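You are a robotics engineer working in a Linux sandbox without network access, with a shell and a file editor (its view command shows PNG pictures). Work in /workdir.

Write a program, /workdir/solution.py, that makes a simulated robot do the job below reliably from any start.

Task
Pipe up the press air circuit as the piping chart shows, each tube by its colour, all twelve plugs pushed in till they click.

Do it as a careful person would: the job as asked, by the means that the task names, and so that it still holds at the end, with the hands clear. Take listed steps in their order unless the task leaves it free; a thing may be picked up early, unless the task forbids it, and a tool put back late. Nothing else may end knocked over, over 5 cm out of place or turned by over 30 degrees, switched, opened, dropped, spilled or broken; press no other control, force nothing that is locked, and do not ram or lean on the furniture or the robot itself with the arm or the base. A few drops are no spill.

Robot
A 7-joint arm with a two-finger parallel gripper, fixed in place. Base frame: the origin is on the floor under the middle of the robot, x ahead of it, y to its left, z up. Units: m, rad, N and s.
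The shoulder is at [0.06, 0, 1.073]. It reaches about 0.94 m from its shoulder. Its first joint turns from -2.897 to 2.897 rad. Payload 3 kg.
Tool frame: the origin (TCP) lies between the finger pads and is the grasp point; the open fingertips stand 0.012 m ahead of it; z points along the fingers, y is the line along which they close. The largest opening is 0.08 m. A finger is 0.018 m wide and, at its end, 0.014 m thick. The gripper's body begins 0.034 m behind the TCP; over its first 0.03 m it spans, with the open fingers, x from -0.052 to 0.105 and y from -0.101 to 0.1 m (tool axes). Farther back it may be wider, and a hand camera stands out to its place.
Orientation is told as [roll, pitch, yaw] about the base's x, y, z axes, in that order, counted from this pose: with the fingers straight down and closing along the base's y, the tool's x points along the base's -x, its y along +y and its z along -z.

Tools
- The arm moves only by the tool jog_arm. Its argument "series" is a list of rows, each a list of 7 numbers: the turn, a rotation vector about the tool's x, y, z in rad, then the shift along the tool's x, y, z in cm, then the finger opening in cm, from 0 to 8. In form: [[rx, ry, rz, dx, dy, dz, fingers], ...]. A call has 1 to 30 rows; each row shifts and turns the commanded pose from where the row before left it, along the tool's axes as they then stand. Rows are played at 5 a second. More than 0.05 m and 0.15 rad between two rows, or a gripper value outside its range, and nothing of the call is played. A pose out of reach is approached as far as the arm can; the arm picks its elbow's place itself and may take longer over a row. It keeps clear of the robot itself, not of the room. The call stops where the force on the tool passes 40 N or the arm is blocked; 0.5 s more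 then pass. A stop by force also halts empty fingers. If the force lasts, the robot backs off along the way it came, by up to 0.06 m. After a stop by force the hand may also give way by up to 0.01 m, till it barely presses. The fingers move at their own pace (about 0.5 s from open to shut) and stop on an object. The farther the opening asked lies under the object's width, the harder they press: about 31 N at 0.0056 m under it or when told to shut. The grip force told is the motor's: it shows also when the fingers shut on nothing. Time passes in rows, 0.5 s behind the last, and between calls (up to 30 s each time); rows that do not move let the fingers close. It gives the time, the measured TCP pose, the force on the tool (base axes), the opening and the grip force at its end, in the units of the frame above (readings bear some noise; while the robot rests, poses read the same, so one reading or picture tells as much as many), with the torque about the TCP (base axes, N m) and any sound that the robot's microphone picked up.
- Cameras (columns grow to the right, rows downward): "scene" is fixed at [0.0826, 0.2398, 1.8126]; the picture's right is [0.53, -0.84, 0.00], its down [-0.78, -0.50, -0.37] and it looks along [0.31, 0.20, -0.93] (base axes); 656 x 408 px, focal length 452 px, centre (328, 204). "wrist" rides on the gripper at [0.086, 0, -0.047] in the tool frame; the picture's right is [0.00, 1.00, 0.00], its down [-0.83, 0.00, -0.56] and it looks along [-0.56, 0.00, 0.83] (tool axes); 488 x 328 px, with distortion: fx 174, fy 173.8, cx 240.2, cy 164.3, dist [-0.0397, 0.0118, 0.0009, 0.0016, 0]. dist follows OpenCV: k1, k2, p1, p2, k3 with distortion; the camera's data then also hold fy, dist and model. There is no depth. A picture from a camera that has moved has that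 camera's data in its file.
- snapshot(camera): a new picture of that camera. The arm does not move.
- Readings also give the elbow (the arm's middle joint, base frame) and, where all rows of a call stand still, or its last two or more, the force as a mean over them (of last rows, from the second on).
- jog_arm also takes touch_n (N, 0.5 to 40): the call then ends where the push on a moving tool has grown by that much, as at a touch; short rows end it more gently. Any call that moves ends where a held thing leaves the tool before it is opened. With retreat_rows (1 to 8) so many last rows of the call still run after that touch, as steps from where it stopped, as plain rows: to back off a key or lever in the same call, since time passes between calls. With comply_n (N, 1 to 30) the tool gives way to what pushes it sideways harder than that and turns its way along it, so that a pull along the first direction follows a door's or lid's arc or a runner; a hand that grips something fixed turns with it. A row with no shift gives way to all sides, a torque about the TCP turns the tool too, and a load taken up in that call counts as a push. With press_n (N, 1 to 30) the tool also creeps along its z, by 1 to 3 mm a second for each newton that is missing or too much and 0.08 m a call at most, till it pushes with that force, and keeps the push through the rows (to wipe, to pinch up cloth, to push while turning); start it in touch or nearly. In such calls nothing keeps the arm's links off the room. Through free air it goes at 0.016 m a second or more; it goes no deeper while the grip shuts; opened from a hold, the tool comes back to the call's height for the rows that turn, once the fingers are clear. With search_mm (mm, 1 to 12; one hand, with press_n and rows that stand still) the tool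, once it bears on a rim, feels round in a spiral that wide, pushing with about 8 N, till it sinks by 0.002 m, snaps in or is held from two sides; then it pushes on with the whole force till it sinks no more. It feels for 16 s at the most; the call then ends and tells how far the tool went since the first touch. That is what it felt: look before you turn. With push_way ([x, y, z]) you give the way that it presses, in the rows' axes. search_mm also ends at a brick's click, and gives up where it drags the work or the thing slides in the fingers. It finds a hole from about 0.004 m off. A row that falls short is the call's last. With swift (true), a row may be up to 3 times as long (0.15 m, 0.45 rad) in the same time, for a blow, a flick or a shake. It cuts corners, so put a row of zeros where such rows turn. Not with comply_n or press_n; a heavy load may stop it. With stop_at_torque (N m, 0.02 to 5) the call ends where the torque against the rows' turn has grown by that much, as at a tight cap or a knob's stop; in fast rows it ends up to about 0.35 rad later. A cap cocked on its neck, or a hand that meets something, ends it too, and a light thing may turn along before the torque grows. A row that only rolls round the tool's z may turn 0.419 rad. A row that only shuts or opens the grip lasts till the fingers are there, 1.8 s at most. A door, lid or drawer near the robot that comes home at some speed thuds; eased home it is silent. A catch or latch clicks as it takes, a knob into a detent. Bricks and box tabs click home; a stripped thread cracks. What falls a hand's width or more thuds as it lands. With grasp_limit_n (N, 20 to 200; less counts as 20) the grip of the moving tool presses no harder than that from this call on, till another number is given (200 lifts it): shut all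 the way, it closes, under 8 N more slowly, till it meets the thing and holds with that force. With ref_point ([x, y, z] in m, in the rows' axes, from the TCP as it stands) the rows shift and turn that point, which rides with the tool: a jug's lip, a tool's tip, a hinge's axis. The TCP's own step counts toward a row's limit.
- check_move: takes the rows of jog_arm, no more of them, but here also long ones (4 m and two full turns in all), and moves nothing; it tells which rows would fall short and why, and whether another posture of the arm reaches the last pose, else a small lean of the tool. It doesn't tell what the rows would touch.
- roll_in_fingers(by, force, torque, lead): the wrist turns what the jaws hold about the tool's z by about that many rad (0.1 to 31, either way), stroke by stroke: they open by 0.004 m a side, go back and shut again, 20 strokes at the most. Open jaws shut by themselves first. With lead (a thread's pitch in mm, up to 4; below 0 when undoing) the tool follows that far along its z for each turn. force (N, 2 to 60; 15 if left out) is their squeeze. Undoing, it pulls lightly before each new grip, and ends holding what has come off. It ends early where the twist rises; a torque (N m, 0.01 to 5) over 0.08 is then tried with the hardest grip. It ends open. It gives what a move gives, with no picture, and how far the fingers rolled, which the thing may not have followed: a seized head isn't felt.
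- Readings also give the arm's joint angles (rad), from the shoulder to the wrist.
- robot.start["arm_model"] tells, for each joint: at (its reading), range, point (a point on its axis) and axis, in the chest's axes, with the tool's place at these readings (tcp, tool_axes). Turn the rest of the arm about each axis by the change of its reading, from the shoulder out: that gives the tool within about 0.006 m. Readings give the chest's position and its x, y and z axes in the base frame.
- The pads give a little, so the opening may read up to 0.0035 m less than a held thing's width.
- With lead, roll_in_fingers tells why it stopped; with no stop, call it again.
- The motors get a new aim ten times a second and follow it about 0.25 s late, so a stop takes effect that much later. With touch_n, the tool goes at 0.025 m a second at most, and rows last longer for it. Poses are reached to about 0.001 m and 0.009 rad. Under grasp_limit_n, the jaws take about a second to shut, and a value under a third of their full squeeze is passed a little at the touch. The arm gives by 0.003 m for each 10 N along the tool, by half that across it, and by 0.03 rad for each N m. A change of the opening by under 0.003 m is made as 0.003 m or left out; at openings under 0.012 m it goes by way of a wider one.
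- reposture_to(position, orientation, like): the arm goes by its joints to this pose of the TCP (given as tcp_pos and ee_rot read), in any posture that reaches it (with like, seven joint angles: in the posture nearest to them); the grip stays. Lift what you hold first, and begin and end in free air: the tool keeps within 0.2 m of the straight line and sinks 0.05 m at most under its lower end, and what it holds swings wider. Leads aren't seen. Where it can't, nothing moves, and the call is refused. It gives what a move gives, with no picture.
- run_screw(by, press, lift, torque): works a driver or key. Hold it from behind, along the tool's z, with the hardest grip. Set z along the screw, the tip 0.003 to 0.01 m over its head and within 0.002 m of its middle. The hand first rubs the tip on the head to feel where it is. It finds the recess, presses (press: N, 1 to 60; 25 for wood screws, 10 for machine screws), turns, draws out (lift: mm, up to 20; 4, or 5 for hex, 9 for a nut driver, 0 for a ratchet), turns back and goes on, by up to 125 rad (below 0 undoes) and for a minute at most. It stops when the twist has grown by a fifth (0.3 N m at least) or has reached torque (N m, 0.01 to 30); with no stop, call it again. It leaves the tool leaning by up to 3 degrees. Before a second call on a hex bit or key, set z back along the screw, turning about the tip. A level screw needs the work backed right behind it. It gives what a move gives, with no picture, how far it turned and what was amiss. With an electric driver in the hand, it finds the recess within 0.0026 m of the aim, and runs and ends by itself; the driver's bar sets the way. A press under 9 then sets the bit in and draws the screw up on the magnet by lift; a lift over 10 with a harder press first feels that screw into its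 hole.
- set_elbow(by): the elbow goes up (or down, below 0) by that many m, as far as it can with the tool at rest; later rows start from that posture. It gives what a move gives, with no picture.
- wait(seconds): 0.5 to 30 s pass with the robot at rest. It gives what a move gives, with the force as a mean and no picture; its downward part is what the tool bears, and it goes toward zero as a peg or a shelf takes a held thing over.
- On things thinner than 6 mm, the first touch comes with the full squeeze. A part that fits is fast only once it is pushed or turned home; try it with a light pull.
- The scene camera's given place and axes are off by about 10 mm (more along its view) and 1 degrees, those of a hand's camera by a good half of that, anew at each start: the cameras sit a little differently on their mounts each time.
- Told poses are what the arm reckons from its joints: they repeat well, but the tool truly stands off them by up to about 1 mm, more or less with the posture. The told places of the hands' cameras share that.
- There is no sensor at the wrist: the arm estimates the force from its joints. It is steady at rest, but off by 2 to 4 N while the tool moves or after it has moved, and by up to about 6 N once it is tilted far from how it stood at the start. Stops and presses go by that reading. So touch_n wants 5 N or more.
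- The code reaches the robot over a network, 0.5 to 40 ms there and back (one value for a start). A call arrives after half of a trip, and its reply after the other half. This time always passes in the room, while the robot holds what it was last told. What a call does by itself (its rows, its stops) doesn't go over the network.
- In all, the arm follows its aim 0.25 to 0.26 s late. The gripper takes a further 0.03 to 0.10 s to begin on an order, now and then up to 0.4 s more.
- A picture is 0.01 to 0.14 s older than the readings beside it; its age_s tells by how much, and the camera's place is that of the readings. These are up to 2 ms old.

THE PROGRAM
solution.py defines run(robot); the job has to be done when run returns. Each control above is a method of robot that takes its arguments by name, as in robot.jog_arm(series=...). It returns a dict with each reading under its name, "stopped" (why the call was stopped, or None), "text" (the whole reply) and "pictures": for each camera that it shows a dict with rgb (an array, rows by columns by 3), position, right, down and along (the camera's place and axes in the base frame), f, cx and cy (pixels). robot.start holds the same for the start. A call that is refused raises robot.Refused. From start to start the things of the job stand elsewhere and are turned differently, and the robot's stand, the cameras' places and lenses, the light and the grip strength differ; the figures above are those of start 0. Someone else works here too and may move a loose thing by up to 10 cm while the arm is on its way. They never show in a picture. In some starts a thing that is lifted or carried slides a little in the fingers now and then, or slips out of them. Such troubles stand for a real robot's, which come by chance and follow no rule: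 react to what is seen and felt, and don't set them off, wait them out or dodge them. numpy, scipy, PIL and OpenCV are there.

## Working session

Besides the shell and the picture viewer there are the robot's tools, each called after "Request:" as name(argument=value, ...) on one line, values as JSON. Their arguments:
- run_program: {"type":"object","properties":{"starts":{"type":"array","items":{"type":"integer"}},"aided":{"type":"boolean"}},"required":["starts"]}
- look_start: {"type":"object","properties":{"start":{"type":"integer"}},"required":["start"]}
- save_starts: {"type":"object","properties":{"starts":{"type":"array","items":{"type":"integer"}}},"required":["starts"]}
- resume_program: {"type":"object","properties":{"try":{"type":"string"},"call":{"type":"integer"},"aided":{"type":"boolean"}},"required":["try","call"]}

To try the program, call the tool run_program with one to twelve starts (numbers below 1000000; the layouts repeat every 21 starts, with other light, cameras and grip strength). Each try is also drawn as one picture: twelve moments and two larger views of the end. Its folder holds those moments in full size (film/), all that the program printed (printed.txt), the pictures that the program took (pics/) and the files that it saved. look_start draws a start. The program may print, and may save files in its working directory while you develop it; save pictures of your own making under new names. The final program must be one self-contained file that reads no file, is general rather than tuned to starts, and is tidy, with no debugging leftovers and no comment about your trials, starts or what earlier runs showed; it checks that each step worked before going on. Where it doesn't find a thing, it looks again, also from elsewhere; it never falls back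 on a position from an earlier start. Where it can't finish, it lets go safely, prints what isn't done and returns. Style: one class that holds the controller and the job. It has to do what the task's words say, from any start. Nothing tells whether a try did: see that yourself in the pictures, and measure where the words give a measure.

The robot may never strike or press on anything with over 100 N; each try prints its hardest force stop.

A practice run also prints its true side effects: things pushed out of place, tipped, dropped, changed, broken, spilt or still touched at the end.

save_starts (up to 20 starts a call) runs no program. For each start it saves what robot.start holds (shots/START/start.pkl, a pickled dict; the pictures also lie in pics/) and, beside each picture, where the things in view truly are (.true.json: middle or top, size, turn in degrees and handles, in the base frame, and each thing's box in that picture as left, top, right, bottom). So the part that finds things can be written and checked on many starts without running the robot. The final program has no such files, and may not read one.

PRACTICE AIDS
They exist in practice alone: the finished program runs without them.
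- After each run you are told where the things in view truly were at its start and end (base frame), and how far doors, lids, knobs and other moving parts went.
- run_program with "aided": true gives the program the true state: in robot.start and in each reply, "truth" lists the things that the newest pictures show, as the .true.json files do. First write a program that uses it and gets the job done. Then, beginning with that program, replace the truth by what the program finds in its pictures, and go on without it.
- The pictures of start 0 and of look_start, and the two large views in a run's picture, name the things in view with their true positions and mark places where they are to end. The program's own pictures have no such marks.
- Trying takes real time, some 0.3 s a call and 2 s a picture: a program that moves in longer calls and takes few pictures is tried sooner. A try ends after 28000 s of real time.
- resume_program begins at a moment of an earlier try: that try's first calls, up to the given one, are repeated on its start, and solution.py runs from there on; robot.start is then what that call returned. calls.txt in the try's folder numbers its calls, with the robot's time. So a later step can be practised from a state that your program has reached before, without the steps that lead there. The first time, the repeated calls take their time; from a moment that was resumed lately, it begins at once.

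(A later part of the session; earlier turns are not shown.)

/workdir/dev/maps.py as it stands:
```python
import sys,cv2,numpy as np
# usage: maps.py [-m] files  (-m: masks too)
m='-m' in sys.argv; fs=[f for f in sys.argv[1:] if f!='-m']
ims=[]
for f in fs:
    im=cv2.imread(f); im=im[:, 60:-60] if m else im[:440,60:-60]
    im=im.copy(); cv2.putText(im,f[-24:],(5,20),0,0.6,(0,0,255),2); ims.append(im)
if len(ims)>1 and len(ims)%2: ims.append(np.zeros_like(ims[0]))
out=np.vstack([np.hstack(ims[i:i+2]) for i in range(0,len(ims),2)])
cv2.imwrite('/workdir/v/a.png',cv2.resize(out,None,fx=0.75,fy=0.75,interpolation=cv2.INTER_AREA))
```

Request:
run_program(starts=[1,2,3,5,6,7,9,10])

```text
start 1: the program ran to its end; ended at 1320 s after 865 calls; force stops 2, the hardest at 49 N; side effects: none; picture: runs/024_start1/film.png
truly, at the start (base frame, m): yellow air tube middle [0.482, 0.428, 0.744]; yellow plug middle [0.52, 0.577, 0.747], turned 165.0 degrees; yellow plug middle [0.444, 0.279, 0.747], turned -14.0 degrees; blue air tube middle [0.409, 0.323, 0.744]; blue plug middle [0.439, 0.474, 0.747], turned -11.0 degrees; blue plug middle [0.379, 0.173, 0.747], turned 168.0 degrees; red air tube middle [0.507, 0.264, 0.744]; red plug middle [0.553, 0.41, 0.747], turned 162.0 degrees; red plug middle [0.46, 0.118, 0.747], turned -17.0 degrees; green air tube middle [0.402, -0.135, 0.744]; green plug middle [0.394, 0.019, 0.747], turned 3.0 degrees; green plug middle [0.409, -0.288, 0.747], turned -178.0 degrees; black air tube middle [0.567, -0.214, 0.744]; black plug middle [0.553, -0.061, 0.747], turned 7.0 degrees; black plug middle [0.576, -0.367, 0.747], turned -179.0 degrees; white air tube middle [0.583, -0.067, 0.747]
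truly, at the end (base frame, m): yellow air tube middle [0.558, 0.293, 0.762]; yellow plug middle [0.671, 0.245, 0.776], turned 83.0 degrees; yellow plug middle [0.583, 0.391, 0.748], turned 112.0 degrees; blue air tube middle [0.59, 0.175, 0.77]; blue plug middle [0.671, 0.131, 0.776], turned -79.0 degrees; blue plug middle [0.67, 0.209, 0.776], turned -72.0 degrees; red air tube middle [0.597, 0.361, 0.761]; red plug middle [0.671, 0.281, 0.776], turned 78.0 degrees; red plug middle [0.67, 0.43, 0.776], turned 98.0 degrees; green air tube middle [0.61, -0.107, 0.77]; green plug middle [0.669, -0.209, 0.776], turned -88.0 degrees; green plug middle [0.67, -0.025, 0.776], turned -90.0 degrees; black air tube middle [0.59, -0.1, 0.772]; black plug middle [0.671, -0.061, 0.776], turned -102.0 degrees; black plug middle [0.671, -0.15, 0.776], turned -162.0 degrees; white air tube middle [0.589, 0.045, 0.774]
seated 11 calls 865 t 1320 cpu 50 the arm came to the end of its reach; looking again|TEST DROP; looking again|TEST DROP; looking again|laying the yellow tube where its plugs are free|laying the yellow tube where its plugs are free|laying the yellow tube where its plugs are free|TEST DROP; looking again|TEST DROP; looking again|TEST DROP; looking again|laying the green tube where its plugs are free|the arm did not get there; looking again|laying the green tube where its plugs are free|the arm did not get there; looking again|laying the green tube where its plugs are free|laying the white tube where its plugs are free|laying the yellow tube where its plugs are free|laying the yellow tube where its plugs are free|laying the ye

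start 2: the program ran to its end; ended at 737 s after 521 calls; force stops 0; side effects: none; picture: runs/024_start2/film.png
truly, at the start (base frame, m): yellow air tube middle [0.182, 0.662, 0.744]; yellow plug middle [0.038, 0.717, 0.747], turned -112.0 degrees; yellow plug middle [0.325, 0.607, 0.747], turned 69.0 degrees; blue air tube middle [0.18, 0.608, 0.746]; blue plug middle [0.12, 0.749, 0.747], turned -151.0 degrees; blue plug middle [0.241, 0.467, 0.748], turned 8.0 degrees; red air tube middle [0.222, 0.553, 0.746]; red plug middle [0.077, 0.604, 0.748], turned -104.0 degrees; red plug middle [0.365, 0.499, 0.747], turned 64.0 degrees; green air tube middle [0.45, 0.25, 0.747]; green plug middle [0.377, 0.385, 0.747], turned -148.0 degrees; green plug middle [0.522, 0.114, 0.747], turned 24.0 degrees; black air tube middle [0.428, 0.26, 0.744]; black plug middle [0.286, 0.318, 0.747], turned 65.0 degrees; black plug middle [0.574, 0.212, 0.747], turned -107.0 degrees; white air tube middle [0.533, 0.297, 0.744]
truly, at the end (base frame, m): yellow air tube middle [0.304, 0.604, 0.772]; yellow plug middle [0.407, 0.612, 0.776], turned 91.0 degrees; yellow plug middle [0.318, 0.7, 0.776], turned 136.0 degrees; blue air tube middle [0.405, 0.497, 0.773]; blue plug middle [0.487, 0.531, 0.776], turned 140.0 degrees; blue plug middle [0.432, 0.587, 0.776], turned 133.0 degrees; red air tube middle [0.278, 0.635, 0.772]; red plug middle [0.276, 0.743, 0.776], turned 135.0 degrees; red plug middle [0.381, 0.638, 0.776], turned 132.0 degrees; green air tube middle [0.617, 0.306, 0.769]; green plug middle [0.598, 0.421, 0.776], turned 139.0 degrees; green plug middle [0.729, 0.291, 0.776], turned 132.0 degrees; black air tube middle [0.595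, 0.31, 0.774]; black plug middle [0.687, 0.333, 0.776], turned 82.0 degrees; black plug middle [0.624, 0.396, 0.776], turned 136.0 degrees; white air tube middle [0.483, 0.42, 0.768]
seated 12 calls 521 t 737 cpu 26 TEST DROP; looking again|laying the green tube where its plugs are free|TEST DROP; looking again

start 3: the program ran to its end; ended at 1374 s after 951 calls; force stops 1, the hardest at 48 N; side effects: none; picture: runs/024_start3/film.png
truly, at the start (base frame, m): yellow air tube middle [0.257, 0.539, 0.744]; yellow plug middle [0.116, 0.599, 0.747], turned -110.0 degrees; yellow plug middle [0.391, 0.465, 0.747], turned 56.0 degrees; blue air tube middle [0.153, 0.513, 0.744]; blue plug middle [0.057, 0.633, 0.747], turned 39.0 degrees; blue plug middle [0.248, 0.392, 0.747], turned -142.0 degrees; red air tube middle [0.193, 0.597, 0.748]; red plug middle [0.122, 0.734, 0.747], turned 25.0 degrees; red plug middle [0.265, 0.461, 0.747], turned -150.0 degrees; green air tube middle [0.404, 0.211, 0.744]; green plug middle [0.295, 0.319, 0.747], turned 46.0 degrees; green plug middle [0.513, 0.103, 0.747], turned -136.0 degrees; black air tube middle [0.49, 0.278, 0.744]; black plug middle [0.386, 0.391, 0.747], turned 43.0 degrees; black plug middle [0.593, 0.165, 0.747], turned -138.0 degrees; white air tube middle [0.556, 0.37, 0.744]
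truly, at the end (base frame, m): yellow air tube middle [0.268, 0.639, 0.772]; yellow plug middle [0.371, 0.647, 0.776], turned 110.0 degrees; yellow plug middle [0.283, 0.736, 0.776], turned 136.0 degrees; blue air tube middle [0.363, 0.54, 0.769]; blue plug middle [0.397, 0.622, 0.776], turned -47.0 degrees; blue plug middle [0.452, 0.566, 0.776], turned -118.0 degrees; red air tube middle [0.243, 0.67, 0.771]; red plug middle [0.346, 0.673, 0.776], turned -53.0 degrees; red plug middle [0.241, 0.778, 0.776], turned -43.0 degrees; green air tube middle [0.577, 0.345, 0.767]; green plug middle [0.693, 0.326, 0.776], turned -27.0 degrees; green plug middle [0.562, 0.456, 0.776], turned 147.0 degrees; black air tube middle [0.604, 0.285, 0.768]; black plug middle [0.692, 0.29, 0.749], turned -138.0 degrees; black plug middle [0.65, 0.369, 0.776], turned 132.0 degrees; white air tube middle [0.448, 0.456, 0.769]
seated 11 calls 951 t 1374 cpu 53 drawing the white tube away from the blocks|TEST DROP; looking again|laying the black tube where its plugs are free|laying the black tube where its plugs are free|the arm did not get there; looking again|laying the black tube where its plugs are free|TEST DROP; looking again|TEST DROP; looking again|laying the red tube where its plugs are free|TEST DROP; looking again|laying the red tube where its plugs are free|laying the red tube where its plugs are free|laying the black tube where its plugs are free|TEST DROP; looking again|laying the black tube where its plugs are free|the arm did not get there; looking again|the black plug has come out of tray cylinder IN|laying the black tube where its

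start 5: the program ran to its end; ended at 1043 s after 665 calls; force stops 0; side effects: none; picture: runs/024_start5/film.png
truly, at the start (base frame, m): yellow air tube middle [0.172, 0.465, 0.744]; yellow plug middle [0.101, 0.601, 0.747], turned -154.0 degrees; yellow plug middle [0.243, 0.329, 0.747], turned 28.0 degrees; blue air tube middle [0.404, 0.375, 0.745]; blue plug middle [0.262, 0.434, 0.747], turned -113.0 degrees; blue plug middle [0.546, 0.316, 0.747], turned 51.0 degrees; red air tube middle [0.317, 0.581, 0.744]; red plug middle [0.2, 0.679, 0.747], turned -131.0 degrees; red plug middle [0.435, 0.482, 0.747], turned 50.0 degrees; green air tube middle [0.661, 0.097, 0.744]; green plug middle [0.55, 0.204, 0.747], turned 138.0 degrees; green plug middle [0.761, -0.019, 0.747], turned -174.0 degrees; black air tube middle [0.57, 0.271, 0.744]; black plug middle [0.466, 0.384, 0.747], turned 77.0 degrees; black plug middle [0.672, 0.156, 0.747], turned -140.0 degrees; white air tube middle [0.512, 0.114, 0.744]
truly, at the end (base frame, m): yellow air tube middle [0.339, 0.498, 0.771]; yellow plug middle [0.442, 0.506, 0.776], turned 130.0 degrees; yellow plug middle [0.353, 0.594, 0.776], turned 138.0 degrees; blue air tube middle [0.44, 0.394, 0.774]; blue plug middle [0.468, 0.481, 0.776], turned 135.0 degrees; blue plug middle [0.524, 0.426, 0.776], turned 135.0 degrees; red air tube middle [0.308, 0.535, 0.768]; red plug middle [0.416, 0.532, 0.776], turned -33.0 degrees; red plug middle [0.312, 0.638, 0.776], turned -51.0 degrees; green air tube middle [0.647, 0.203, 0.77]; green plug middle [0.633, 0.315, 0.776], turned -38.0 degrees; green plug middle [0.764, 0.185, 0.776], turned -125.0 degrees; black air tube middle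 [0.637, 0.198, 0.776]; black plug middle [0.659, 0.29, 0.776], turned 131.0 degrees; black plug middle [0.721, 0.226, 0.776], turned 134.0 degrees; white air tube middle [0.523, 0.309, 0.773]
seated 12 calls 665 t 1043 cpu 39 drawing the red tube away from the blocks|drawing the black tube away from the blocks|TEST DROP; looking again|TEST DROP; looking again|laying the red tube where its plugs are free|TEST DROP; looking again|laying the red tube where its plugs are free|laying the red tube where its plugs are free|TEST DROP; looking again|TEST DROP; looking again|the fingers did not get down round the black plug; looking again|laying the black tube where its plugs are free

start 6: the program ran to its end; ended at 865 s after 587 calls; force stops 0; side effects: none; picture: runs/024_start6/film.png
truly, at the start (base frame, m): yellow air tube middle [0.071, 0.604, 0.744]; yellow plug middle [-0.011, 0.734, 0.747], turned -149.0 degrees; yellow plug middle [0.153, 0.474, 0.747], turned 33.0 degrees; blue air tube middle [0.269, 0.534, 0.744]; blue plug middle [0.144, 0.623, 0.747], turned 55.0 degrees; blue plug middle [0.394, 0.445, 0.747], turned -126.0 degrees; red air tube middle [0.171, 0.569, 0.744]; red plug middle [0.08, 0.692, 0.747], turned -144.0 degrees; red plug middle [0.263, 0.446, 0.747], turned 37.0 degrees; green air tube middle [0.308, 0.249, 0.744]; green plug middle [0.212, 0.368, 0.747], turned 42.0 degrees; green plug middle [0.404, 0.129, 0.747], turned -144.0 degrees; black air tube middle [0.423, 0.276, 0.748]; black plug middle [0.269, 0.272, 0.752], turned -82.0 degrees; black plug middle [0.576, 0.274, 0.747], turned 88.0 degrees; white air tube middle [0.408, 0.275, 0.745]
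truly, at the end (base frame, m): yellow air tube middle [0.233, 0.604, 0.771]; yellow plug middle [0.336, 0.612, 0.776], turned 125.0 degrees; yellow plug middle [0.248, 0.701, 0.776], turned 134.0 degrees; blue air tube middle [0.337, 0.498, 0.775]; blue plug middle [0.362, 0.587, 0.776], turned 137.0 degrees; blue plug middle [0.417, 0.531, 0.776], turned 129.0 degrees; red air tube middle [0.202, 0.641, 0.769]; red plug middle [0.311, 0.638, 0.776], turned 108.0 degrees; red plug middle [0.206, 0.743, 0.776], turned 134.0 degrees; green air tube middle [0.541, 0.31, 0.776]; green plug middle [0.658, 0.291, 0.776], turned 41.0 degrees; green plug middle [0.527, 0.421, 0.776], turned 128.0 degrees; black air tube middle [0.53, 0.306, 0.768]; black plug middle [0.553, 0.396, 0.776], turned 135.0 degrees; black plug middle [0.616, 0.332, 0.776], turned 135.0 degrees; white air tube middle [0.42, 0.413, 0.775]
seated 12 calls 587 t 865 cpu 30 TEST DROP; looking again|laying the white tube where its plugs are free|TEST DROP; looking again|laying the white tube where its plugs are free|laying the black tube where its plugs are free|laying the blue tube where its plugs are free|TEST DROP; looking again

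start 7: the program ran to its end; ended at 1052 s after 686 calls; force stops 0; side effects: none; picture: runs/024_start7/film.png
truly, at the start (base frame, m): yellow air tube middle [0.187, 0.353, 0.744]; yellow plug middle [0.062, 0.442, 0.747], turned -127.0 degrees; yellow plug middle [0.312, 0.263, 0.747], turned 55.0 degrees; blue air tube middle [0.166, 0.628, 0.744]; blue plug middle [0.084, 0.757, 0.747], turned 33.0 degrees; blue plug middle [0.249, 0.498, 0.747], turned -148.0 degrees; red air tube middle [0.302, 0.434, 0.744]; red plug middle [0.166, 0.506, 0.747], turned -119.0 degrees; red plug middle [0.438, 0.363, 0.747], turned 63.0 degrees; green air tube middle [0.458, 0.052, 0.744]; green plug middle [0.362, 0.173, 0.747], turned 39.0 degrees; green plug middle [0.553, -0.068, 0.747], turned -143.0 degrees; black air tube middle [0.602, 0.139, 0.744]; black plug middle [0.486, 0.239, 0.747], turned 50.0 degrees; black plug middle [0.718, 0.038, 0.747], turned -132.0 degrees; white air tube middle [0.553, 0.252, 0.744]
truly, at the end (base frame, m): yellow air tube middle [0.27, 0.498, 0.77]; yellow plug middle [0.372, 0.506, 0.776], turned 129.0 degrees; yellow plug middle [0.283, 0.595, 0.776], turned 139.0 degrees; blue air tube middle [0.363, 0.4, 0.77]; blue plug middle [0.452, 0.425, 0.776], turned -39.0 degrees; blue plug middle [0.396, 0.481, 0.776], turned -19.0 degrees; red air tube middle [0.237, 0.534, 0.769]; red plug middle [0.346, 0.532, 0.776], turned 127.0 degrees; red plug middle [0.241, 0.637, 0.776], turned 139.0 degrees; green air tube middle [0.578, 0.204, 0.767]; green plug middle [0.693, 0.185, 0.776], turned -39.0 degrees; green plug middle [0.563, 0.315, 0.776], turned -70.0 degrees; black air tube middle [0.559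, 0.205, 0.771]; black plug middle [0.651, 0.227, 0.776], turned 137.0 degrees; black plug middle [0.588, 0.29, 0.775], turned 140.0 degrees; white air tube middle [0.449, 0.315, 0.768]
seated 12 calls 686 t 1052 cpu 36 drawing the blue tube away from the blocks|drawing the white tube away from the blocks|TEST DROP; looking again|laying the red tube where its plugs are free|TEST DROP; looking again|laying the red tube where its plugs are free|TEST DROP; looking again|laying the yellow tube where its plugs are free|laying the yellow tube where its plugs are free|drawing the black tube away from the blocks|TEST DROP; looking again|TEST DROP; looking again

start 9: the program ran to its end; ended at 930 s after 649 calls; force stops 0; side effects: none; picture: runs/024_start9/film.png
truly, at the start (base frame, m): yellow air tube middle [0.16, 0.549, 0.744]; yellow plug middle [0.022, 0.615, 0.747], turned -117.0 degrees; yellow plug middle [0.299, 0.483, 0.747], turned 65.0 degrees; blue air tube middle [0.336, 0.547, 0.747]; blue plug middle [0.303, 0.697, 0.747], turned -164.0 degrees; blue plug middle [0.377, 0.399, 0.747], turned 15.0 degrees; red air tube middle [0.28, 0.651, 0.744]; red plug middle [0.138, 0.708, 0.747], turned -112.0 degrees; red plug middle [0.42, 0.587, 0.747], turned 64.0 degrees; green air tube middle [0.67, 0.128, 0.744]; green plug middle [0.591, 0.26, 0.747], turned 32.0 degrees; green plug middle [0.747, -0.005, 0.747], turned -152.0 degrees; black air tube middle [0.455, 0.233, 0.744]; black plug middle [0.382, 0.369, 0.747], turned 29.0 degrees; black plug middle [0.523, 0.096, 0.747], turned -156.0 degrees; white air tube middle [0.524, 0.17, 0.747]
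truly, at the end (base frame, m): yellow air tube middle [0.34, 0.57, 0.768]; yellow plug middle [0.354, 0.666, 0.776], turned -39.0 degrees; yellow plug middle [0.442, 0.577, 0.776], turned -135.0 degrees; blue air tube middle [0.441, 0.464, 0.774]; blue plug middle [0.468, 0.551, 0.776], turned 135.0 degrees; blue plug middle [0.524, 0.496, 0.776], turned 136.0 degrees; red air tube middle [0.308, 0.605, 0.771]; red plug middle [0.417, 0.603, 0.776], turned -8.0 degrees; red plug middle [0.311, 0.707, 0.776], turned 129.0 degrees; green air tube middle [0.647, 0.274, 0.771]; green plug middle [0.763, 0.255, 0.776], turned 91.0 degrees; green plug middle [0.633, 0.385, 0.775], turned 148.0 degrees; black air tube middle [0.63, 0.276, 0.765]; black plug middle [0.658, 0.36, 0.776], turned -35.0 degrees; black plug middle [0.722, 0.297, 0.776], turned -62.0 degrees; white air tube middle [0.519, 0.386, 0.768]
seated 12 calls 649 t 930 cpu 32 laying the green tube where its plugs are free|laying the green tube where its plugs are free|TEST DROP; looking again|laying the green tube where its plugs are free|TEST DROP; looking again|the fingers missed the green plug; looking again|TEST DROP; looking again

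start 10: the program ran to its end; ended at 1459 s after 974 calls; force stops 2, the hardest at 94 N; side effects: none; picture: runs/024_start10/film.png
truly, at the start (base frame, m): yellow air tube middle [0.178, 0.462, 0.744]; yellow plug middle [0.054, 0.552, 0.747], turned -127.0 degrees; yellow plug middle [0.302, 0.371, 0.747], turned 54.0 degrees; blue air tube middle [0.321, 0.526, 0.744]; blue plug middle [0.233, 0.651, 0.747], turned 35.0 degrees; blue plug middle [0.409, 0.4, 0.747], turned -147.0 degrees; red air tube middle [0.287, 0.618, 0.745]; red plug middle [0.232, 0.761, 0.747], turned -158.0 degrees; red plug middle [0.34, 0.474, 0.747], turned 2.0 degrees; green air tube middle [0.464, 0.273, 0.744]; green plug middle [0.362, 0.388, 0.747], turned 45.0 degrees; green plug middle [0.555, 0.15, 0.747], turned -161.0 degrees; black air tube middle [0.552, 0.201, 0.748]; black plug middle [0.4, 0.22, 0.747], turned -92.0 degrees; black plug middle [0.704, 0.176, 0.747], turned 76.0 degrees; white air tube middle [0.595, 0.328, 0.744]
truly, at the end (base frame, m): yellow air tube middle [0.304, 0.605, 0.769]; yellow plug middle [0.407, 0.612, 0.776], turned -44.0 degrees; yellow plug middle [0.319, 0.701, 0.776], turned -46.0 degrees; blue air tube middle [0.398, 0.505, 0.767]; blue plug middle [0.432, 0.587, 0.775], turned -24.0 degrees; blue plug middle [0.487, 0.531, 0.776], turned -153.0 degrees; red air tube middle [0.277, 0.635, 0.775]; red plug middle [0.381, 0.638, 0.776], turned -46.0 degrees; red plug middle [0.275, 0.743, 0.776], turned -45.0 degrees; green air tube middle [0.613, 0.309, 0.77]; green plug middle [0.729, 0.291, 0.776], turned -35.0 degrees; green plug middle [0.598, 0.421, 0.776], turned 148.0 degrees; black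 air tube middle [0.594, 0.312, 0.768]; black plug middle [0.685, 0.332, 0.776], turned -36.0 degrees; black plug middle [0.623, 0.396, 0.777], turned 47.0 degrees; white air tube middle [0.487, 0.42, 0.765]
seated 12 calls 974 t 1459 cpu 59 drawing the white tube away from the blocks|TEST DROP; looking again|TEST DROP; looking again|laying the black tube where its plugs are free|laying the black tube where its plugs are free|laying the black tube where its plugs are free|TEST DROP; looking again|laying the green tube where its plugs are free|TEST DROP; looking again|laying the red tube where its plugs are free|drawing the white tube away from the blocks|laying the black tube where its plugs are free|laying the black tube where its plugs are free|laying the black tube where its plugs are free|TEST DROP; looking again|laying the black tube where its plugs are free|the arm did not get there; looking again|laying the black tube whe
```

```bash
cd /workdir; for s in 1 3 10; do echo "== $s"; grep -n "STOPPED\|MISS\|SHORT\|DROP \|SAY\|LOCATE" runs/024_start$s/log.txt | grep -v "clicked into\|TEST DROP" | sed 's/time_s.*wrist_force/F/; s/ \/ ft_torque.*//' | cut -c1-230; done
```

```text
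== 1
7:[  36   52.0] SHORT [ 2.4  -0.43 -2.86  2.27 -0.52  0.53  2.06] , approached as far as the arm can: row 2 (row 2: joint 3, 7 at its end (1 is at the shoulder); short by 0.017 m and 0.087 rad) / joints allow a turn ab
8:[  36   52.0] MISS [-158.4 -305.7   32.8 -119.3   18.     0. ] [ 10.5 -33.7  38.   -0.4 -10.   -0.3] [ 2.4  -0.43 -2.86  2.27 -0.52  0.53  2.06] F: [-0.2, -0.6, 0.4]
9:[  36   52.0] SAY the arm came to the end of its reach; looking again
38:[  98  155.8] DROP blue False 0.8
107:[ 251  390.1] DROP yellow False 2.5
112:[ 263  405.1] SAY laying the yellow tube where its plugs are free
113:[ 267  410.8] LOCATE yellow [-106.17  165.31   23.25] [-106.19  165.29   29.98]
119:[ 282  432.5] SAY laying the yellow tube where its plugs are free
120:[ 286  438.7] LOCATE yellow [-136.38  182.67   16.36] [-137.68  182.12   29.27]
126:[ 301  461.2] SAY laying the yellow tube where its plugs are free
127:[ 305  467.8] LOCATE yellow [-149.54  222.26   10.5 ] [-152.25  222.84   19.46]
137:[ 328  513.1] DROP yellow False 2.6
163:[ 385  605.5] DROP green False 1.1
174:[ 407  644.5] DROP green False 2.7
181:[ 423  670.5] SAY laying the green tube where its plugs are free
182:[ 427  677.8] LOCATE green [ -51.64 -320.04   36.  ] [ -51.58 -316.52   35.31]
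184:[ 431  684.5] MISS [ -51.5 -318.1   56.    -7.6    0.     0. ] [ -0.9   1.5 -10.7  -0.   -1.2   0. ] [-0.39  0.62  0.04  1.98 -0.05  0.56 -0.18] F: [6.7, -1.3, -24.3]
185:[ 431  684.5] SAY the arm did not get there; looking again
186:[ 432  685.3] STOPPED stopped in row 2: the force on the tool passed its limit at 48 N (the readings are from after the stop); the commanded pose is now the measured one
192:[ 446  708.6] SAY laying the green tube where its plugs are free
193:[ 450  715.6] LOCATE green [ -46.   -320.06   36.  ] [ -46.   -319.05   35.56]
195:[ 454  722.3] MISS [ -46.  -319.1   56.    -4.7    0.     0. ] [ -0.8   1.2 -11.    0.   -0.8   0. ] [-0.41  0.64  0.06  1.96 -0.07  0.56 -0.22] F: [3.0, -1.3, -22.4]
196:[ 454  722.3] SAY the arm did not get there; looking again
197:[ 455  723.2] STOPPED stopped in row 2: the force on the tool passed its limit at 49 N (the readings are from after the stop); the commanded pose is now the measured one
203:[ 469  746.2] SAY laying the green tube where its plugs are free
204:[ 473  752.0] LOCATE green [-101.6  -145.89    5.08] [-103.1  -144.11   14.35]
256:[ 602  933.3] SAY laying the white tube where its plugs are free
257:[ 606  937.9] LOCATE white [-185.17 -211.64    5.  ] [-185.22 -213.12   11.57]
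295:[ 697 1077.5] SAY laying the yellow tube where its plugs are free
296:[ 701 1083.2] LOCATE yellow [-90.94 150.97  26.9 ] [-90.83 151.16  27.38]
302:[ 716 1104.7] SAY laying the yellow tube where its plugs are free
303:[ 720 1110.4] LOCATE yellow [-127.94  165.14   19.02] [-128.28  164.88   26.03]
309:[ 735 1132.7] SAY laying the yellow tube where its plugs are free
310:[ 739 1138.6] LOCATE yellow [-148.31  169.57   14.78] [-149.93  168.98   24.17]
316:[ 754 1161.5] SAY laying the yellow tube where its plugs are free
317:[ 758 1167.2] LOCATE yellow [-113.18  146.04   22.66] [-112.69  147.58   26.85]
323:[ 773 1188.8] SAY laying the yellow tube where its plugs are free
324:[ 777 1195.1] LOCATE yellow [-146.63  201.54   12.97] [-150.5   202.1    24.76]
== 3
6:[  33   46.3] SAY drawing the white tube away from the blocks
45:[ 116  177.9] DROP black False 2.9
50:[ 128  192.0] SAY laying the black tube where its plugs are free
51:[ 132  198.9] LOCATE black [ -92.81 -240.33   26.49] [ -92.22 -239.38   25.  ]
57:[ 147  219.9] SAY laying the black tube where its plugs are free
58:[ 151  226.6] LOCATE black [ -43.04 -259.82   35.95] [ -43.04 -259.8    36.51]
60:[ 155  233.1] MISS [ -43.  -259.6   55.9   -2.8    0.     0. ] [ -1.5   0.8 -12.5  -0.   -0.5   0.2] [ 0.96  0.83 -0.45  1.72  0.51  0.73 -0.49] F: [10.0, 4.3, -25.5]
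61:[ 155  233.1] SAY the arm did not get there; looking again
62:[ 156  233.9] STOPPED stopped in row 2: the force on the tool passed its limit at 48 N (the readings are from after the stop); the commanded pose is now the measured one
67:[ 167  247.9] SAY laying the black tube where its plugs are free
68:[ 171  254.8] LOCATE black [ -93.74 -238.65   26.25] [ -93.26 -237.79   26.16]
79:[ 195  295.0] DROP red True 3.2
91:[ 216  334.7] DROP red True 5.3
114:[ 265  404.3] SAY laying the red tube where its plugs are free
115:[ 269  411.7] LOCATE red [-203.64  310.22    5.  ] [-203.57  310.27    7.12]
128:[ 296  461.1] DROP red False 2.0
135:[ 310  478.1] SAY laying the red tube where its plugs are free
136:[ 314  485.7] LOCATE red [-163.55  234.61   10.04] [-163.81  234.38   16.54]
143:[ 331  512.9] SAY laying the red tube where its plugs are free
144:[ 335  520.4] LOCATE red [-176.49  260.76    5.79] [-176.84  260.55   14.81]
293:[ 671  984.7] SAY laying the black tube where its plugs are free
294:[ 675  991.1] LOCATE black [-154.25  -94.19    5.  ] [-154.57  -94.17    5.16]
304:[ 698 1035.8] DROP black False 2.7
310:[ 712 1057.6] SAY laying the black tube where its plugs are free
311:[ 716 1063.4] LOCATE black [-139.54 -167.32   11.68] [-139.96 -166.96   12.08]
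313:[ 720 1072.1] MISS [-164.4 -212.    34.6  -29.5    0.     0. ] [ 6.7 -2.   4.3  0.3  1.3  0.1] [ 0.72  0.52 -0.12  2.24  0.15  0.37  0.2 ] F: [15.7, 9.5, 4.2]
314:[ 720 1072.1] SAY the arm did not get there; looking again
319:[ 735 1095.1] SAY the black plug has come out of tray cylinder IN
338:[ 774 1146.2] SAY laying the black tube where its plugs are free
339:[ 778 1152.8] LOCATE black [-165.86 -264.06   12.03] [-165.88 -264.97   12.22]
345:[ 793 1174.5] SAY laying the black tube where its plugs are free
346:[ 797 1180.3] LOCATE black [-168.82 -204.45    9.58] [-169.96 -203.39    3.84]
352:[ 808 1197.7] SAY the black plug has come out of tray cylinder IN
373:[ 851 1257.7] SAY laying the black tube where its plugs are free
374:[ 855 1264.6] LOCATE black [-112.77 -328.28   19.01] [-115.43 -329.03   26.56]
== 10
5:[  31   40.3] SAY drawing the white tube away from the blocks
15:[  50   80.2] DROP black True 6.2
41:[ 104  166.5] DROP black False 2.9
46:[ 116  180.6] SAY laying the black tube where its plugs are free
47:[ 120  187.9] LOCATE black [-127.4  -195.18   16.75] [-127.9  -195.41   15.62]
53:[ 135  213.4] SAY laying the black tube where its plugs are free
54:[ 139  220.9] LOCATE black [-187.37 -179.71    5.18] [-189.4  -180.75   10.61]
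60:[ 154  247.0] SAY laying the black tube where its plugs are free
61:[ 158  253.9] LOCATE black [-202.21 -231.22    5.27] [-203.27 -234.13   19.11]
91:[ 242  373.0] DROP green False 0.5
99:[ 256  390.8] SAY laying the green tube where its plugs are free
100:[ 260  397.4] LOCATE green [-238.07 -240.81    5.  ] [-238.09 -240.84    5.81]
128:[ 319  484.9] DROP yellow True 5.7
203:[ 503  739.6] SAY laying the red tube where its plugs are free
204:[ 507  745.4] LOCATE red [-155.82  181.12    5.  ] [-159.61  183.36   13.57]
240:[ 591  866.5] SAY drawing the white tube away from the blocks
245:[ 603  887.0] SAY laying the black tube where its plugs are free
246:[ 607  893.7] LOCATE black [-169.39 -233.88   10.9 ] [-169.47 -234.39   15.7 ]
252:[ 622  915.4] SAY laying the black tube where its plugs are free
253:[ 626  921.8] LOCATE black [-188.59 -185.96    5.33] [-191.13 -188.23   11.45]
259:[ 641  943.2] SAY laying the black tube where its plugs are free
260:[ 645  949.7] LOCATE black [-173.86 -229.39    9.84] [-174.04 -231.01   19.64]
270:[ 668  989.5] DROP black False 2.1
275:[ 680 1003.4] SAY laying the black tube where its plugs are free
276:[ 684 1010.0] LOCATE black [ -47.28 -259.46   35.79] [ -47.26 -259.13   34.48]
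278:[ 688 1016.5] MISS [ -47.3 -259.3   55.8   -3.3    0.     0. ] [ -1.4   1.3 -11.7  -0.1  -0.8   0. ] [ 0.97  0.89 -0.57  1.66  0.62  0.79 -0.61] F: [8.0, 2.5, -25.2]
279:[ 688 1016.5] SAY the arm did not get there; looking again
280:[ 689 1017.4] STOPPED stopped in row 2: the force on the tool passed its limit at 66 N (the readings are from after the stop); the commanded pose is now the measured one
285:[ 701 1033.2] SAY laying the black tube where its plugs are free
286:[ 705 1039.7] LOCATE black [-209.64 -208.48    5.  ] [-210.11 -209.07    8.44]
293:[ 722 1066.7] SAY drawing the white tube away from the blocks
295:[ 725 1075.8] SAY the fingers did not get down behind the tube; looking again
299:[ 735 1088.3] SAY drawing the white tube away from the blocks
304:[ 747 1108.9] SAY drawing the white tube away from the blocks
309:[ 759 1129.9] SAY drawing the white tube away from the blocks
314:[ 771 1150.8] SAY drawing the white tube away from the blocks
319:[ 783 1171.7] SAY drawing the white tube away from the blocks
324:[ 795 1192.4] SAY drawing the white tube away from the blocks
325:[ 796 1198.0] STOPPED stopped in row 17: the force on the tool passed its limit at 94 N (the readings are from after the stop); the commanded pose is now the measured one
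326:[ 796 1198.0] MISS [ -39.  -273.3   35.     0.    18.9    0. ] [ 1.1 -2.7 13.3  0.3  0.   0.1] [ 0.01  0.82  0.41  1.84 -0.52  0.27 -0.04] F: [-2.4, -4.0, 2.9]
327:[ 796 1198.0] SAY stopped in row 17: the force on the tool passed its limit at 94 N (the readings are from after the stop); the commanded pose is now the measured one; looking again
331:[ 806 1209.5] SAY drawing the white tube away from the blocks
333:[ 809 1220.3] SAY the fingers did not get down behind the tube; looking again
337:[ 819 1231.8] SAY drawing the white tube away from the blocks
339:[ 822 1241.3] SAY the fingers did not get down behind the tube; looking again
343:[ 832 1252.9] SAY drawing the white tube away from the blocks
345:[ 835 1262.5] SAY the fingers did not get down behind the tube; looking again
349:[ 845 1273.8] SAY laying the white tube where its plugs are free
350:[ 849 1280.7] LOCATE white [-122.07 -282.47    5.  ] [-122.02 -282.31    4.98]
```

```bash
cd /workdir && python dev/maps.py runs/024_start1/map_0{423,446,469,697,716,735,754,773}.png $(ls runs/024_start1/map_*.png | tail -1) runs/024_start1/map_0263.png; sed -n 1,12p runs/024_start1/log.txt | cut -c1-400
```

```text
[  23   29.3] CAL True [679.81 109.67 739.95] 0.009010841550793548 [-11.87   2.67   0.33  -0.75  -0.34  -4.85]
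[  25   33.5] CHART ('red', 'yellow', 'red', 'yellow', 'blue', 'blue', 'white', 'white', 'green', 'black', 'black', 'green')
[  25   33.5] SURVEY [ 1.    0.26 -0.76  2.45  0.25 -0.37  0.07]
[  31   42.4] MAP -0.327 {'red': (1, [(-221, -1, 252, 1.36), (-121, 308, 72, 1.27)]), 'yellow': (1, [(-155, 477, 78, 1.33), (-237, 159, 252, 1.32)]), 'blue': (1, [(-302, 55, 258, 1.3), (-236, 373, 78, 1.26)]), 'green': (1, [(-283, -85, 90, 1.37), (-268, -408, 276, 1.25)]), 'black': (2, [(-126, -162, 96, 1.26), (-101, -488, 276, 1.21)]), 'white': (1, [(-165, -321, 239, 1.32)])}
[  31   42.4] MEASURE white [-166.   -321.39    7.  ] 240.0
[  35   50.5] FIT [-167.11 -321.21    7.6 ] [240.75  -0.88] 482 truth 
[  36   52.0] SHORT [ 2.4  -0.43 -2.86  2.27 -0.52  0.53  2.06] , approached as far as the arm can: row 2 (row 2: joint 3, 7 at its end (1 is at the shoulder); short by 0.017 m and 0.087 rad) / joints allow a turn ab
[  36   52.0] MISS [-158.4 -305.7   32.8 -119.3   18.     0. ] [ 10.5 -33.7  38.   -0.4 -10.   -0.3] [ 2.4  -0.43 -2.86  2.27 -0.52  0.53  2.06] time_s: 52.0 / tcp_pos: [0.5319, -0.2298, 0.8107] / ee_rot: [-0.005, -0.14, -2.088] / wrist_force: [-0.2, -0.6, 0.4] / ft_torque: [0.03, -0.22, -0.07] / gripper_width: 0.0225 / gripper_force: 0.0 / joint angles: [2.4, -0.431, -2.861, 2.265, -0.522, 0.531,
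[  36   52.0] SAY the arm came to the end of its reach; looking again
[  40   65.3] POSTURE [ 2.23 -0.31 -2.68  2.3  -0.49  0.63  2.03] [ 0.08 -0.37  0.16  2.39  0.06  1.12  0.2 ] [-200.4   -0.   358.8    0.1    0.2   -0.2] None
[  40   65.3] SURVEY [ 0.08 -0.37  0.16  2.39  0.06  1.12  0.2 ]
[  46   73.6] MAP -0.327 {'red': (1, [(-221, 0, 252, 1.32), (-122, 307, 72, 1.27)]), 'yellow': (1, [(-155, 477, 78, 1.33), (-238, 158, 252, 1.29)]), 'blue': (1, [(-302, 55, 258, 1.32), (-237, 372, 78, 1.27)]), 'green': (1, [(-284, -85, 90, 1.36), (-270, -407, 270, 1.26)]), 'black': (2, [(-127, -162, 96, 1.28), (-103, -487, 270, 1.22)]), 'white': (1, [(-166, -321, 239, 1.31)])}
```

View /workdir/v/a.png

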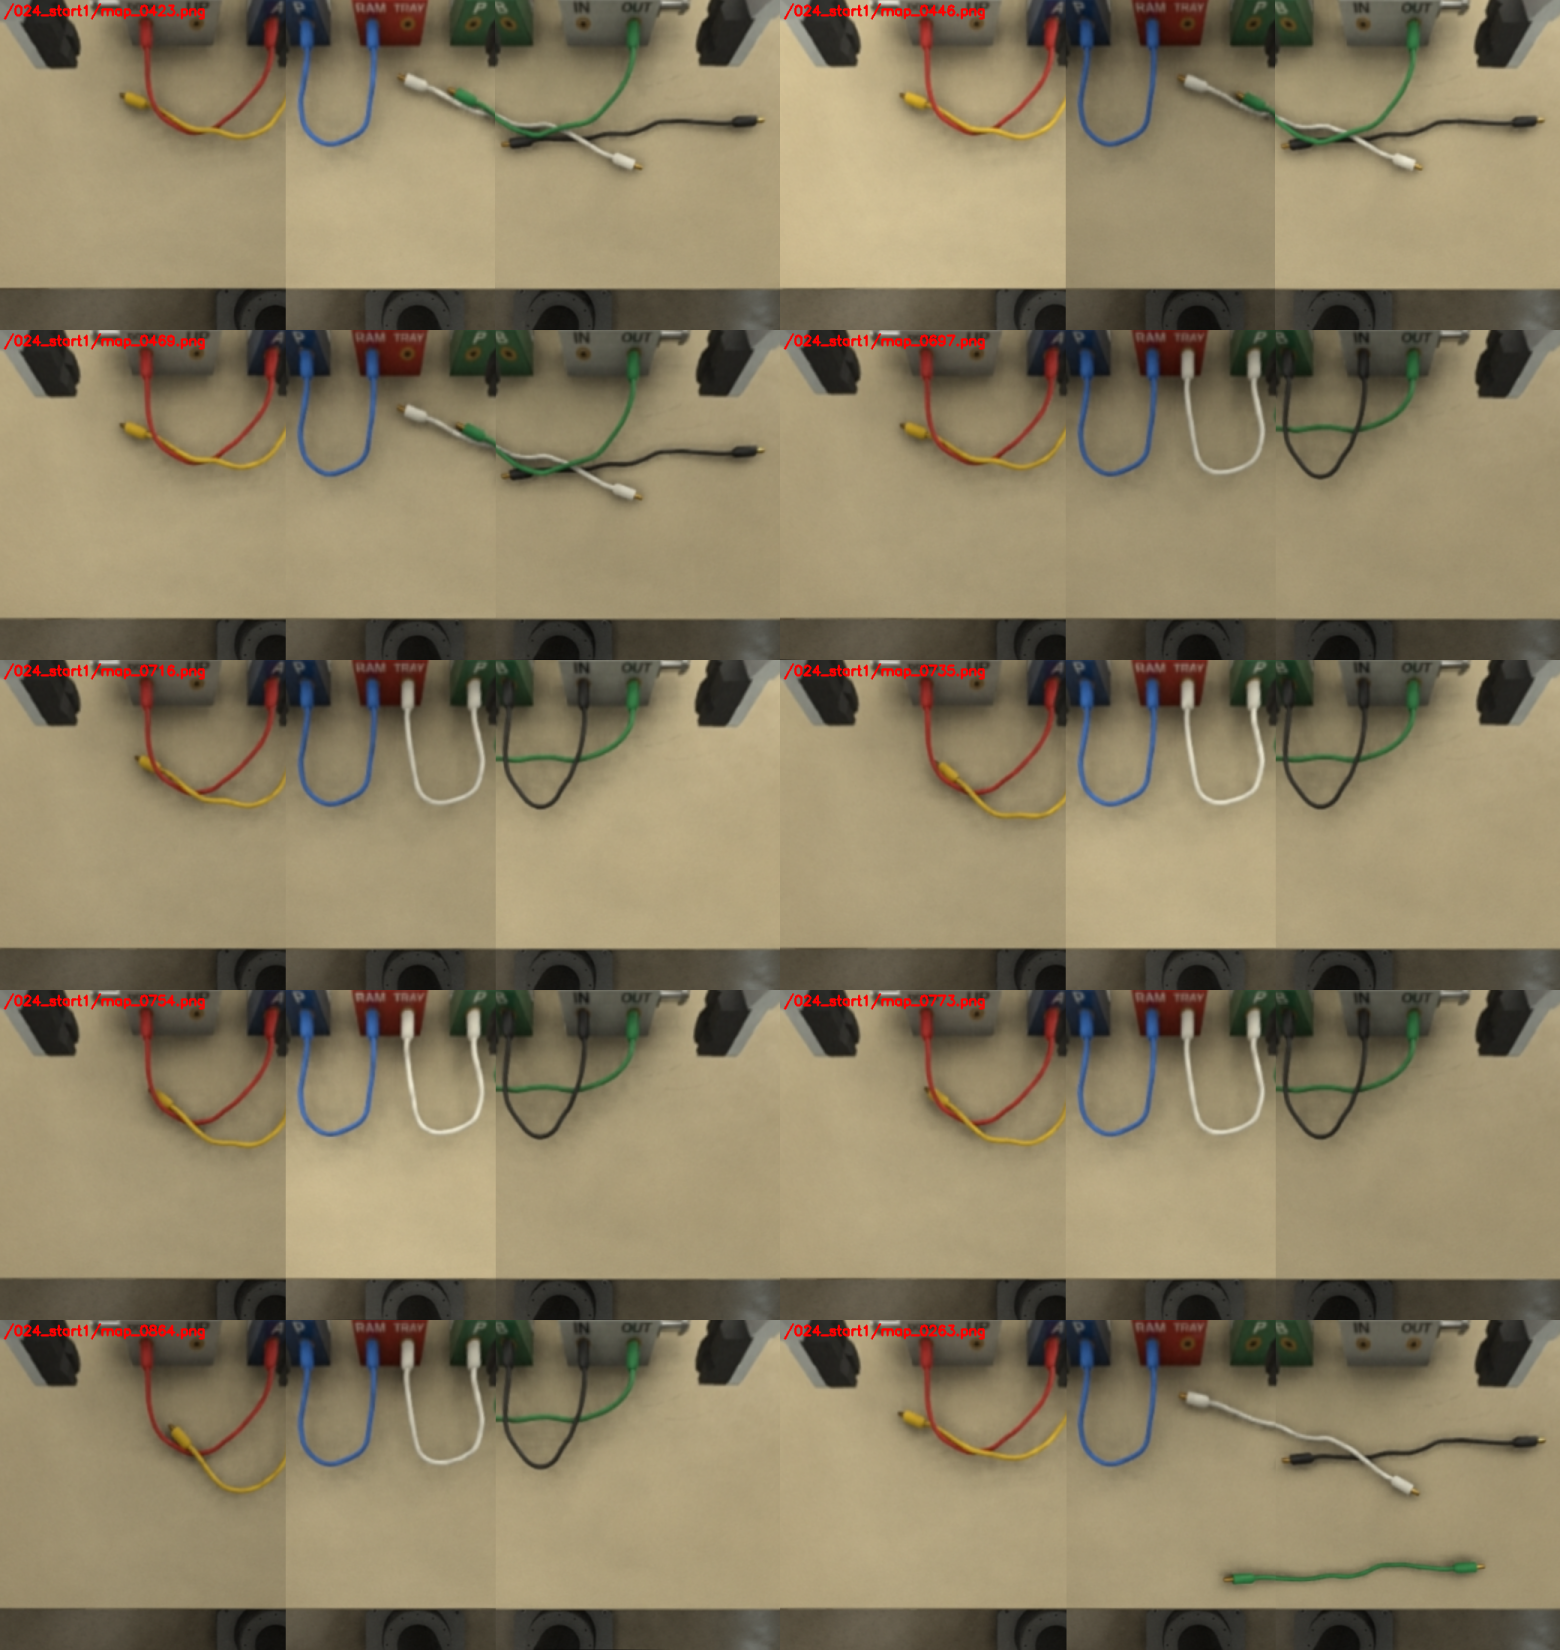

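```bash
cd /workdir && python dev/maps.py runs/024_start3/map_0{128,147,167,671,712}.png $(ls runs/024_start3/map_*.png | awk -F_ '$3+0>712' | head -7)
```

```text
(no output)
```

View /workdir/v/a.png

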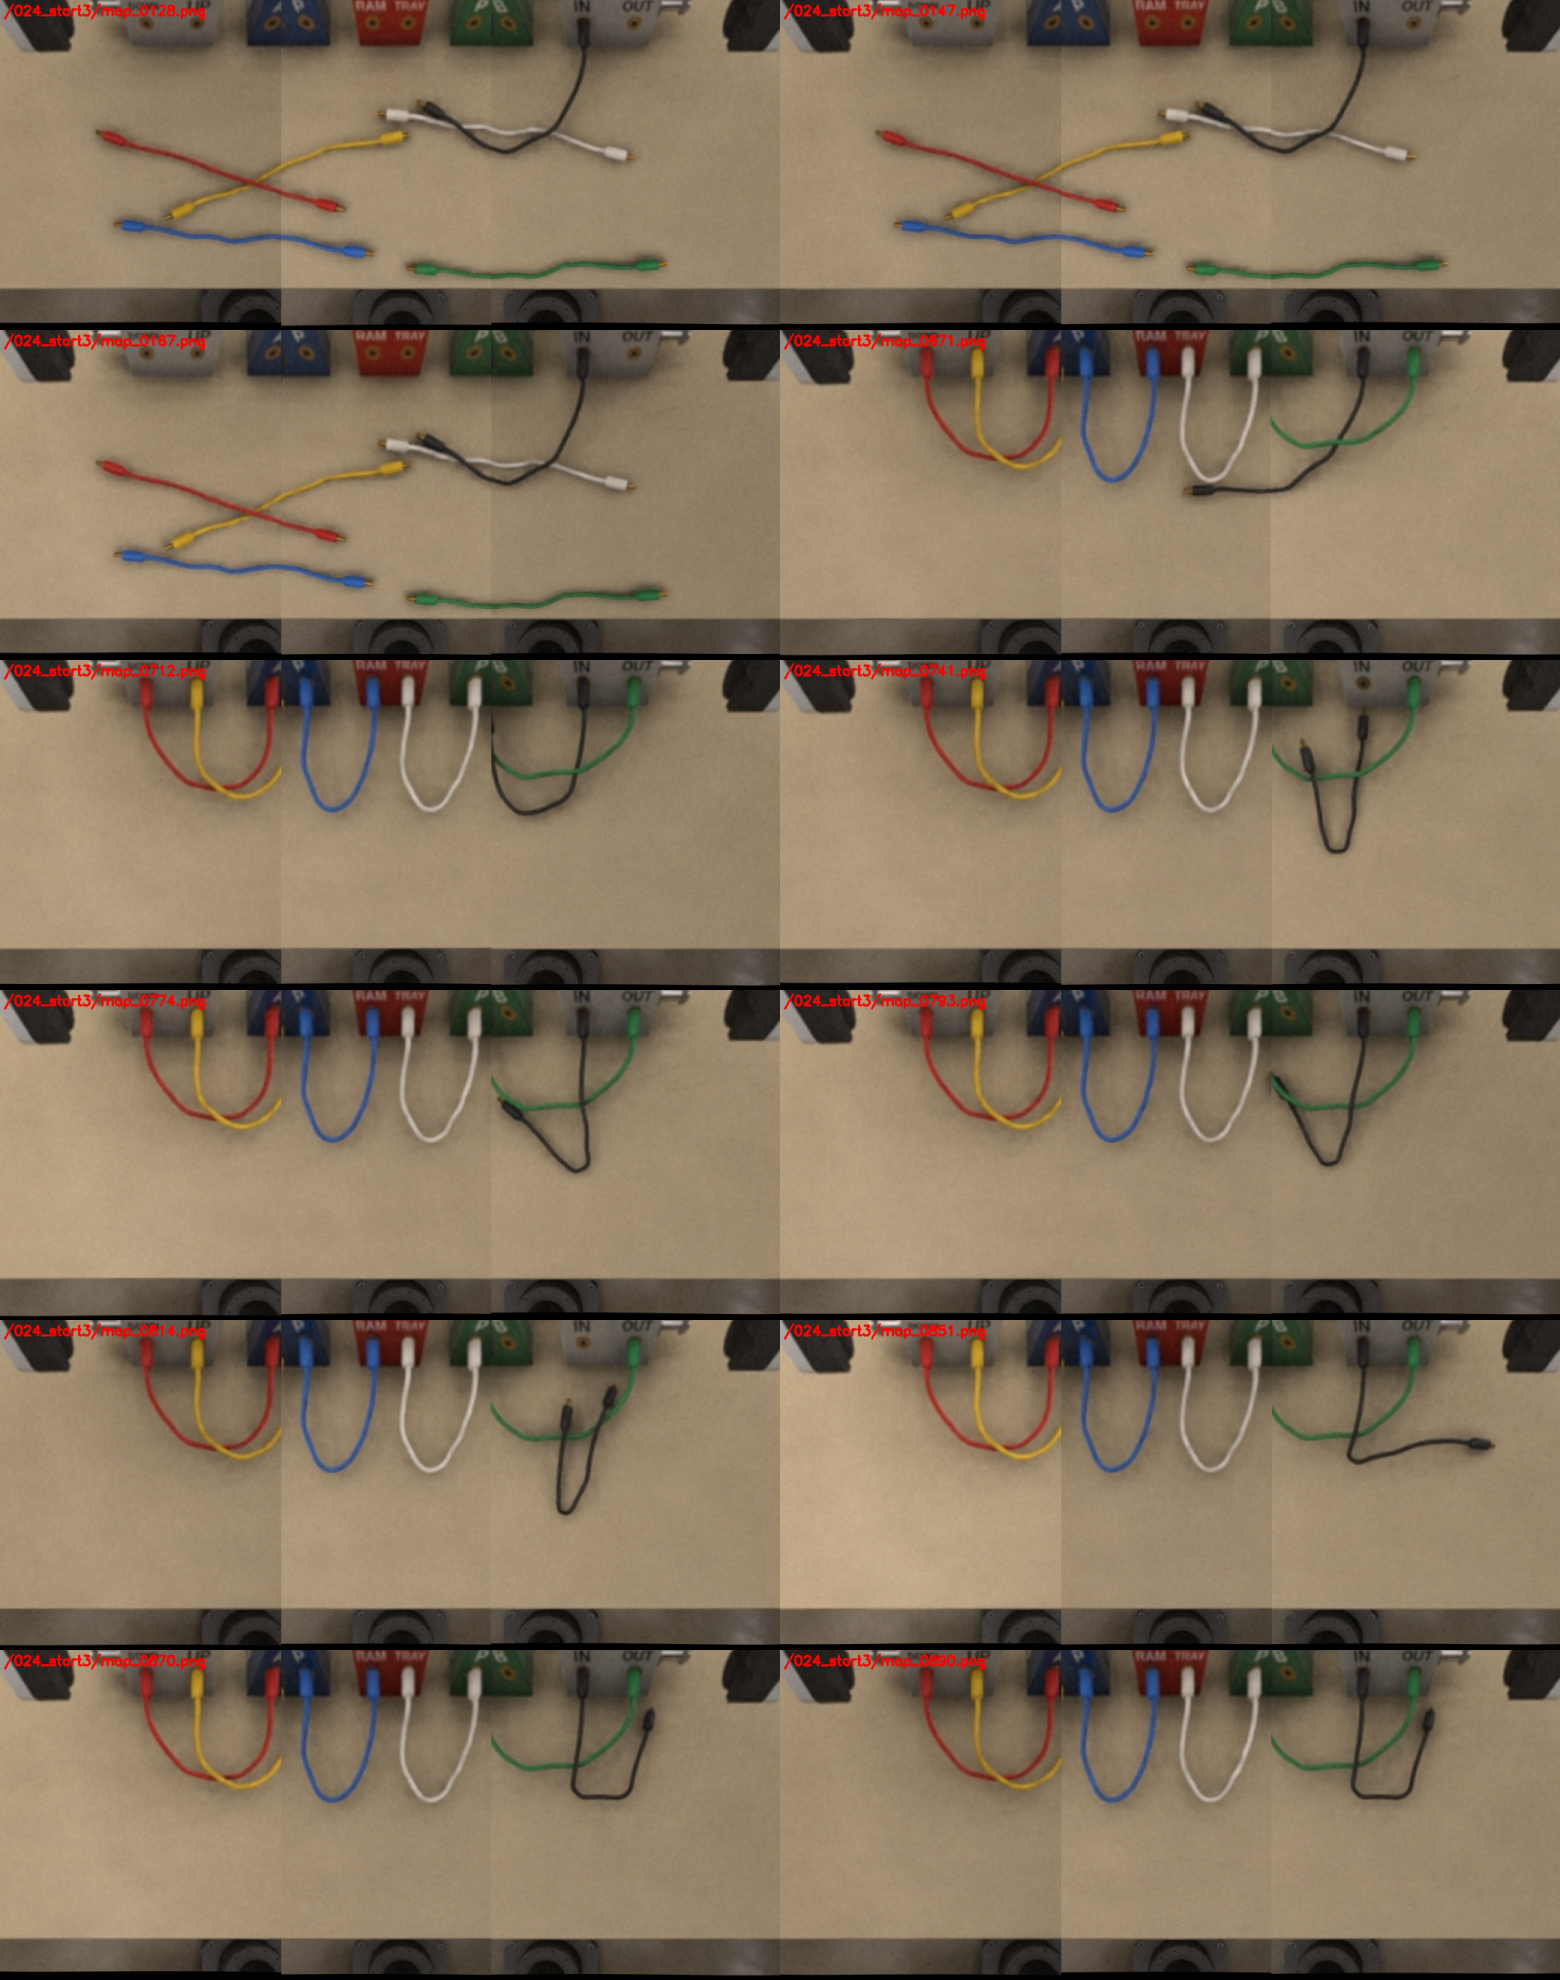

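```bash
cd /workdir && python dev/maps.py runs/024_start10/map_0{116,154,591,722,747,771,795,845}.png
```

```text
(no output)
```

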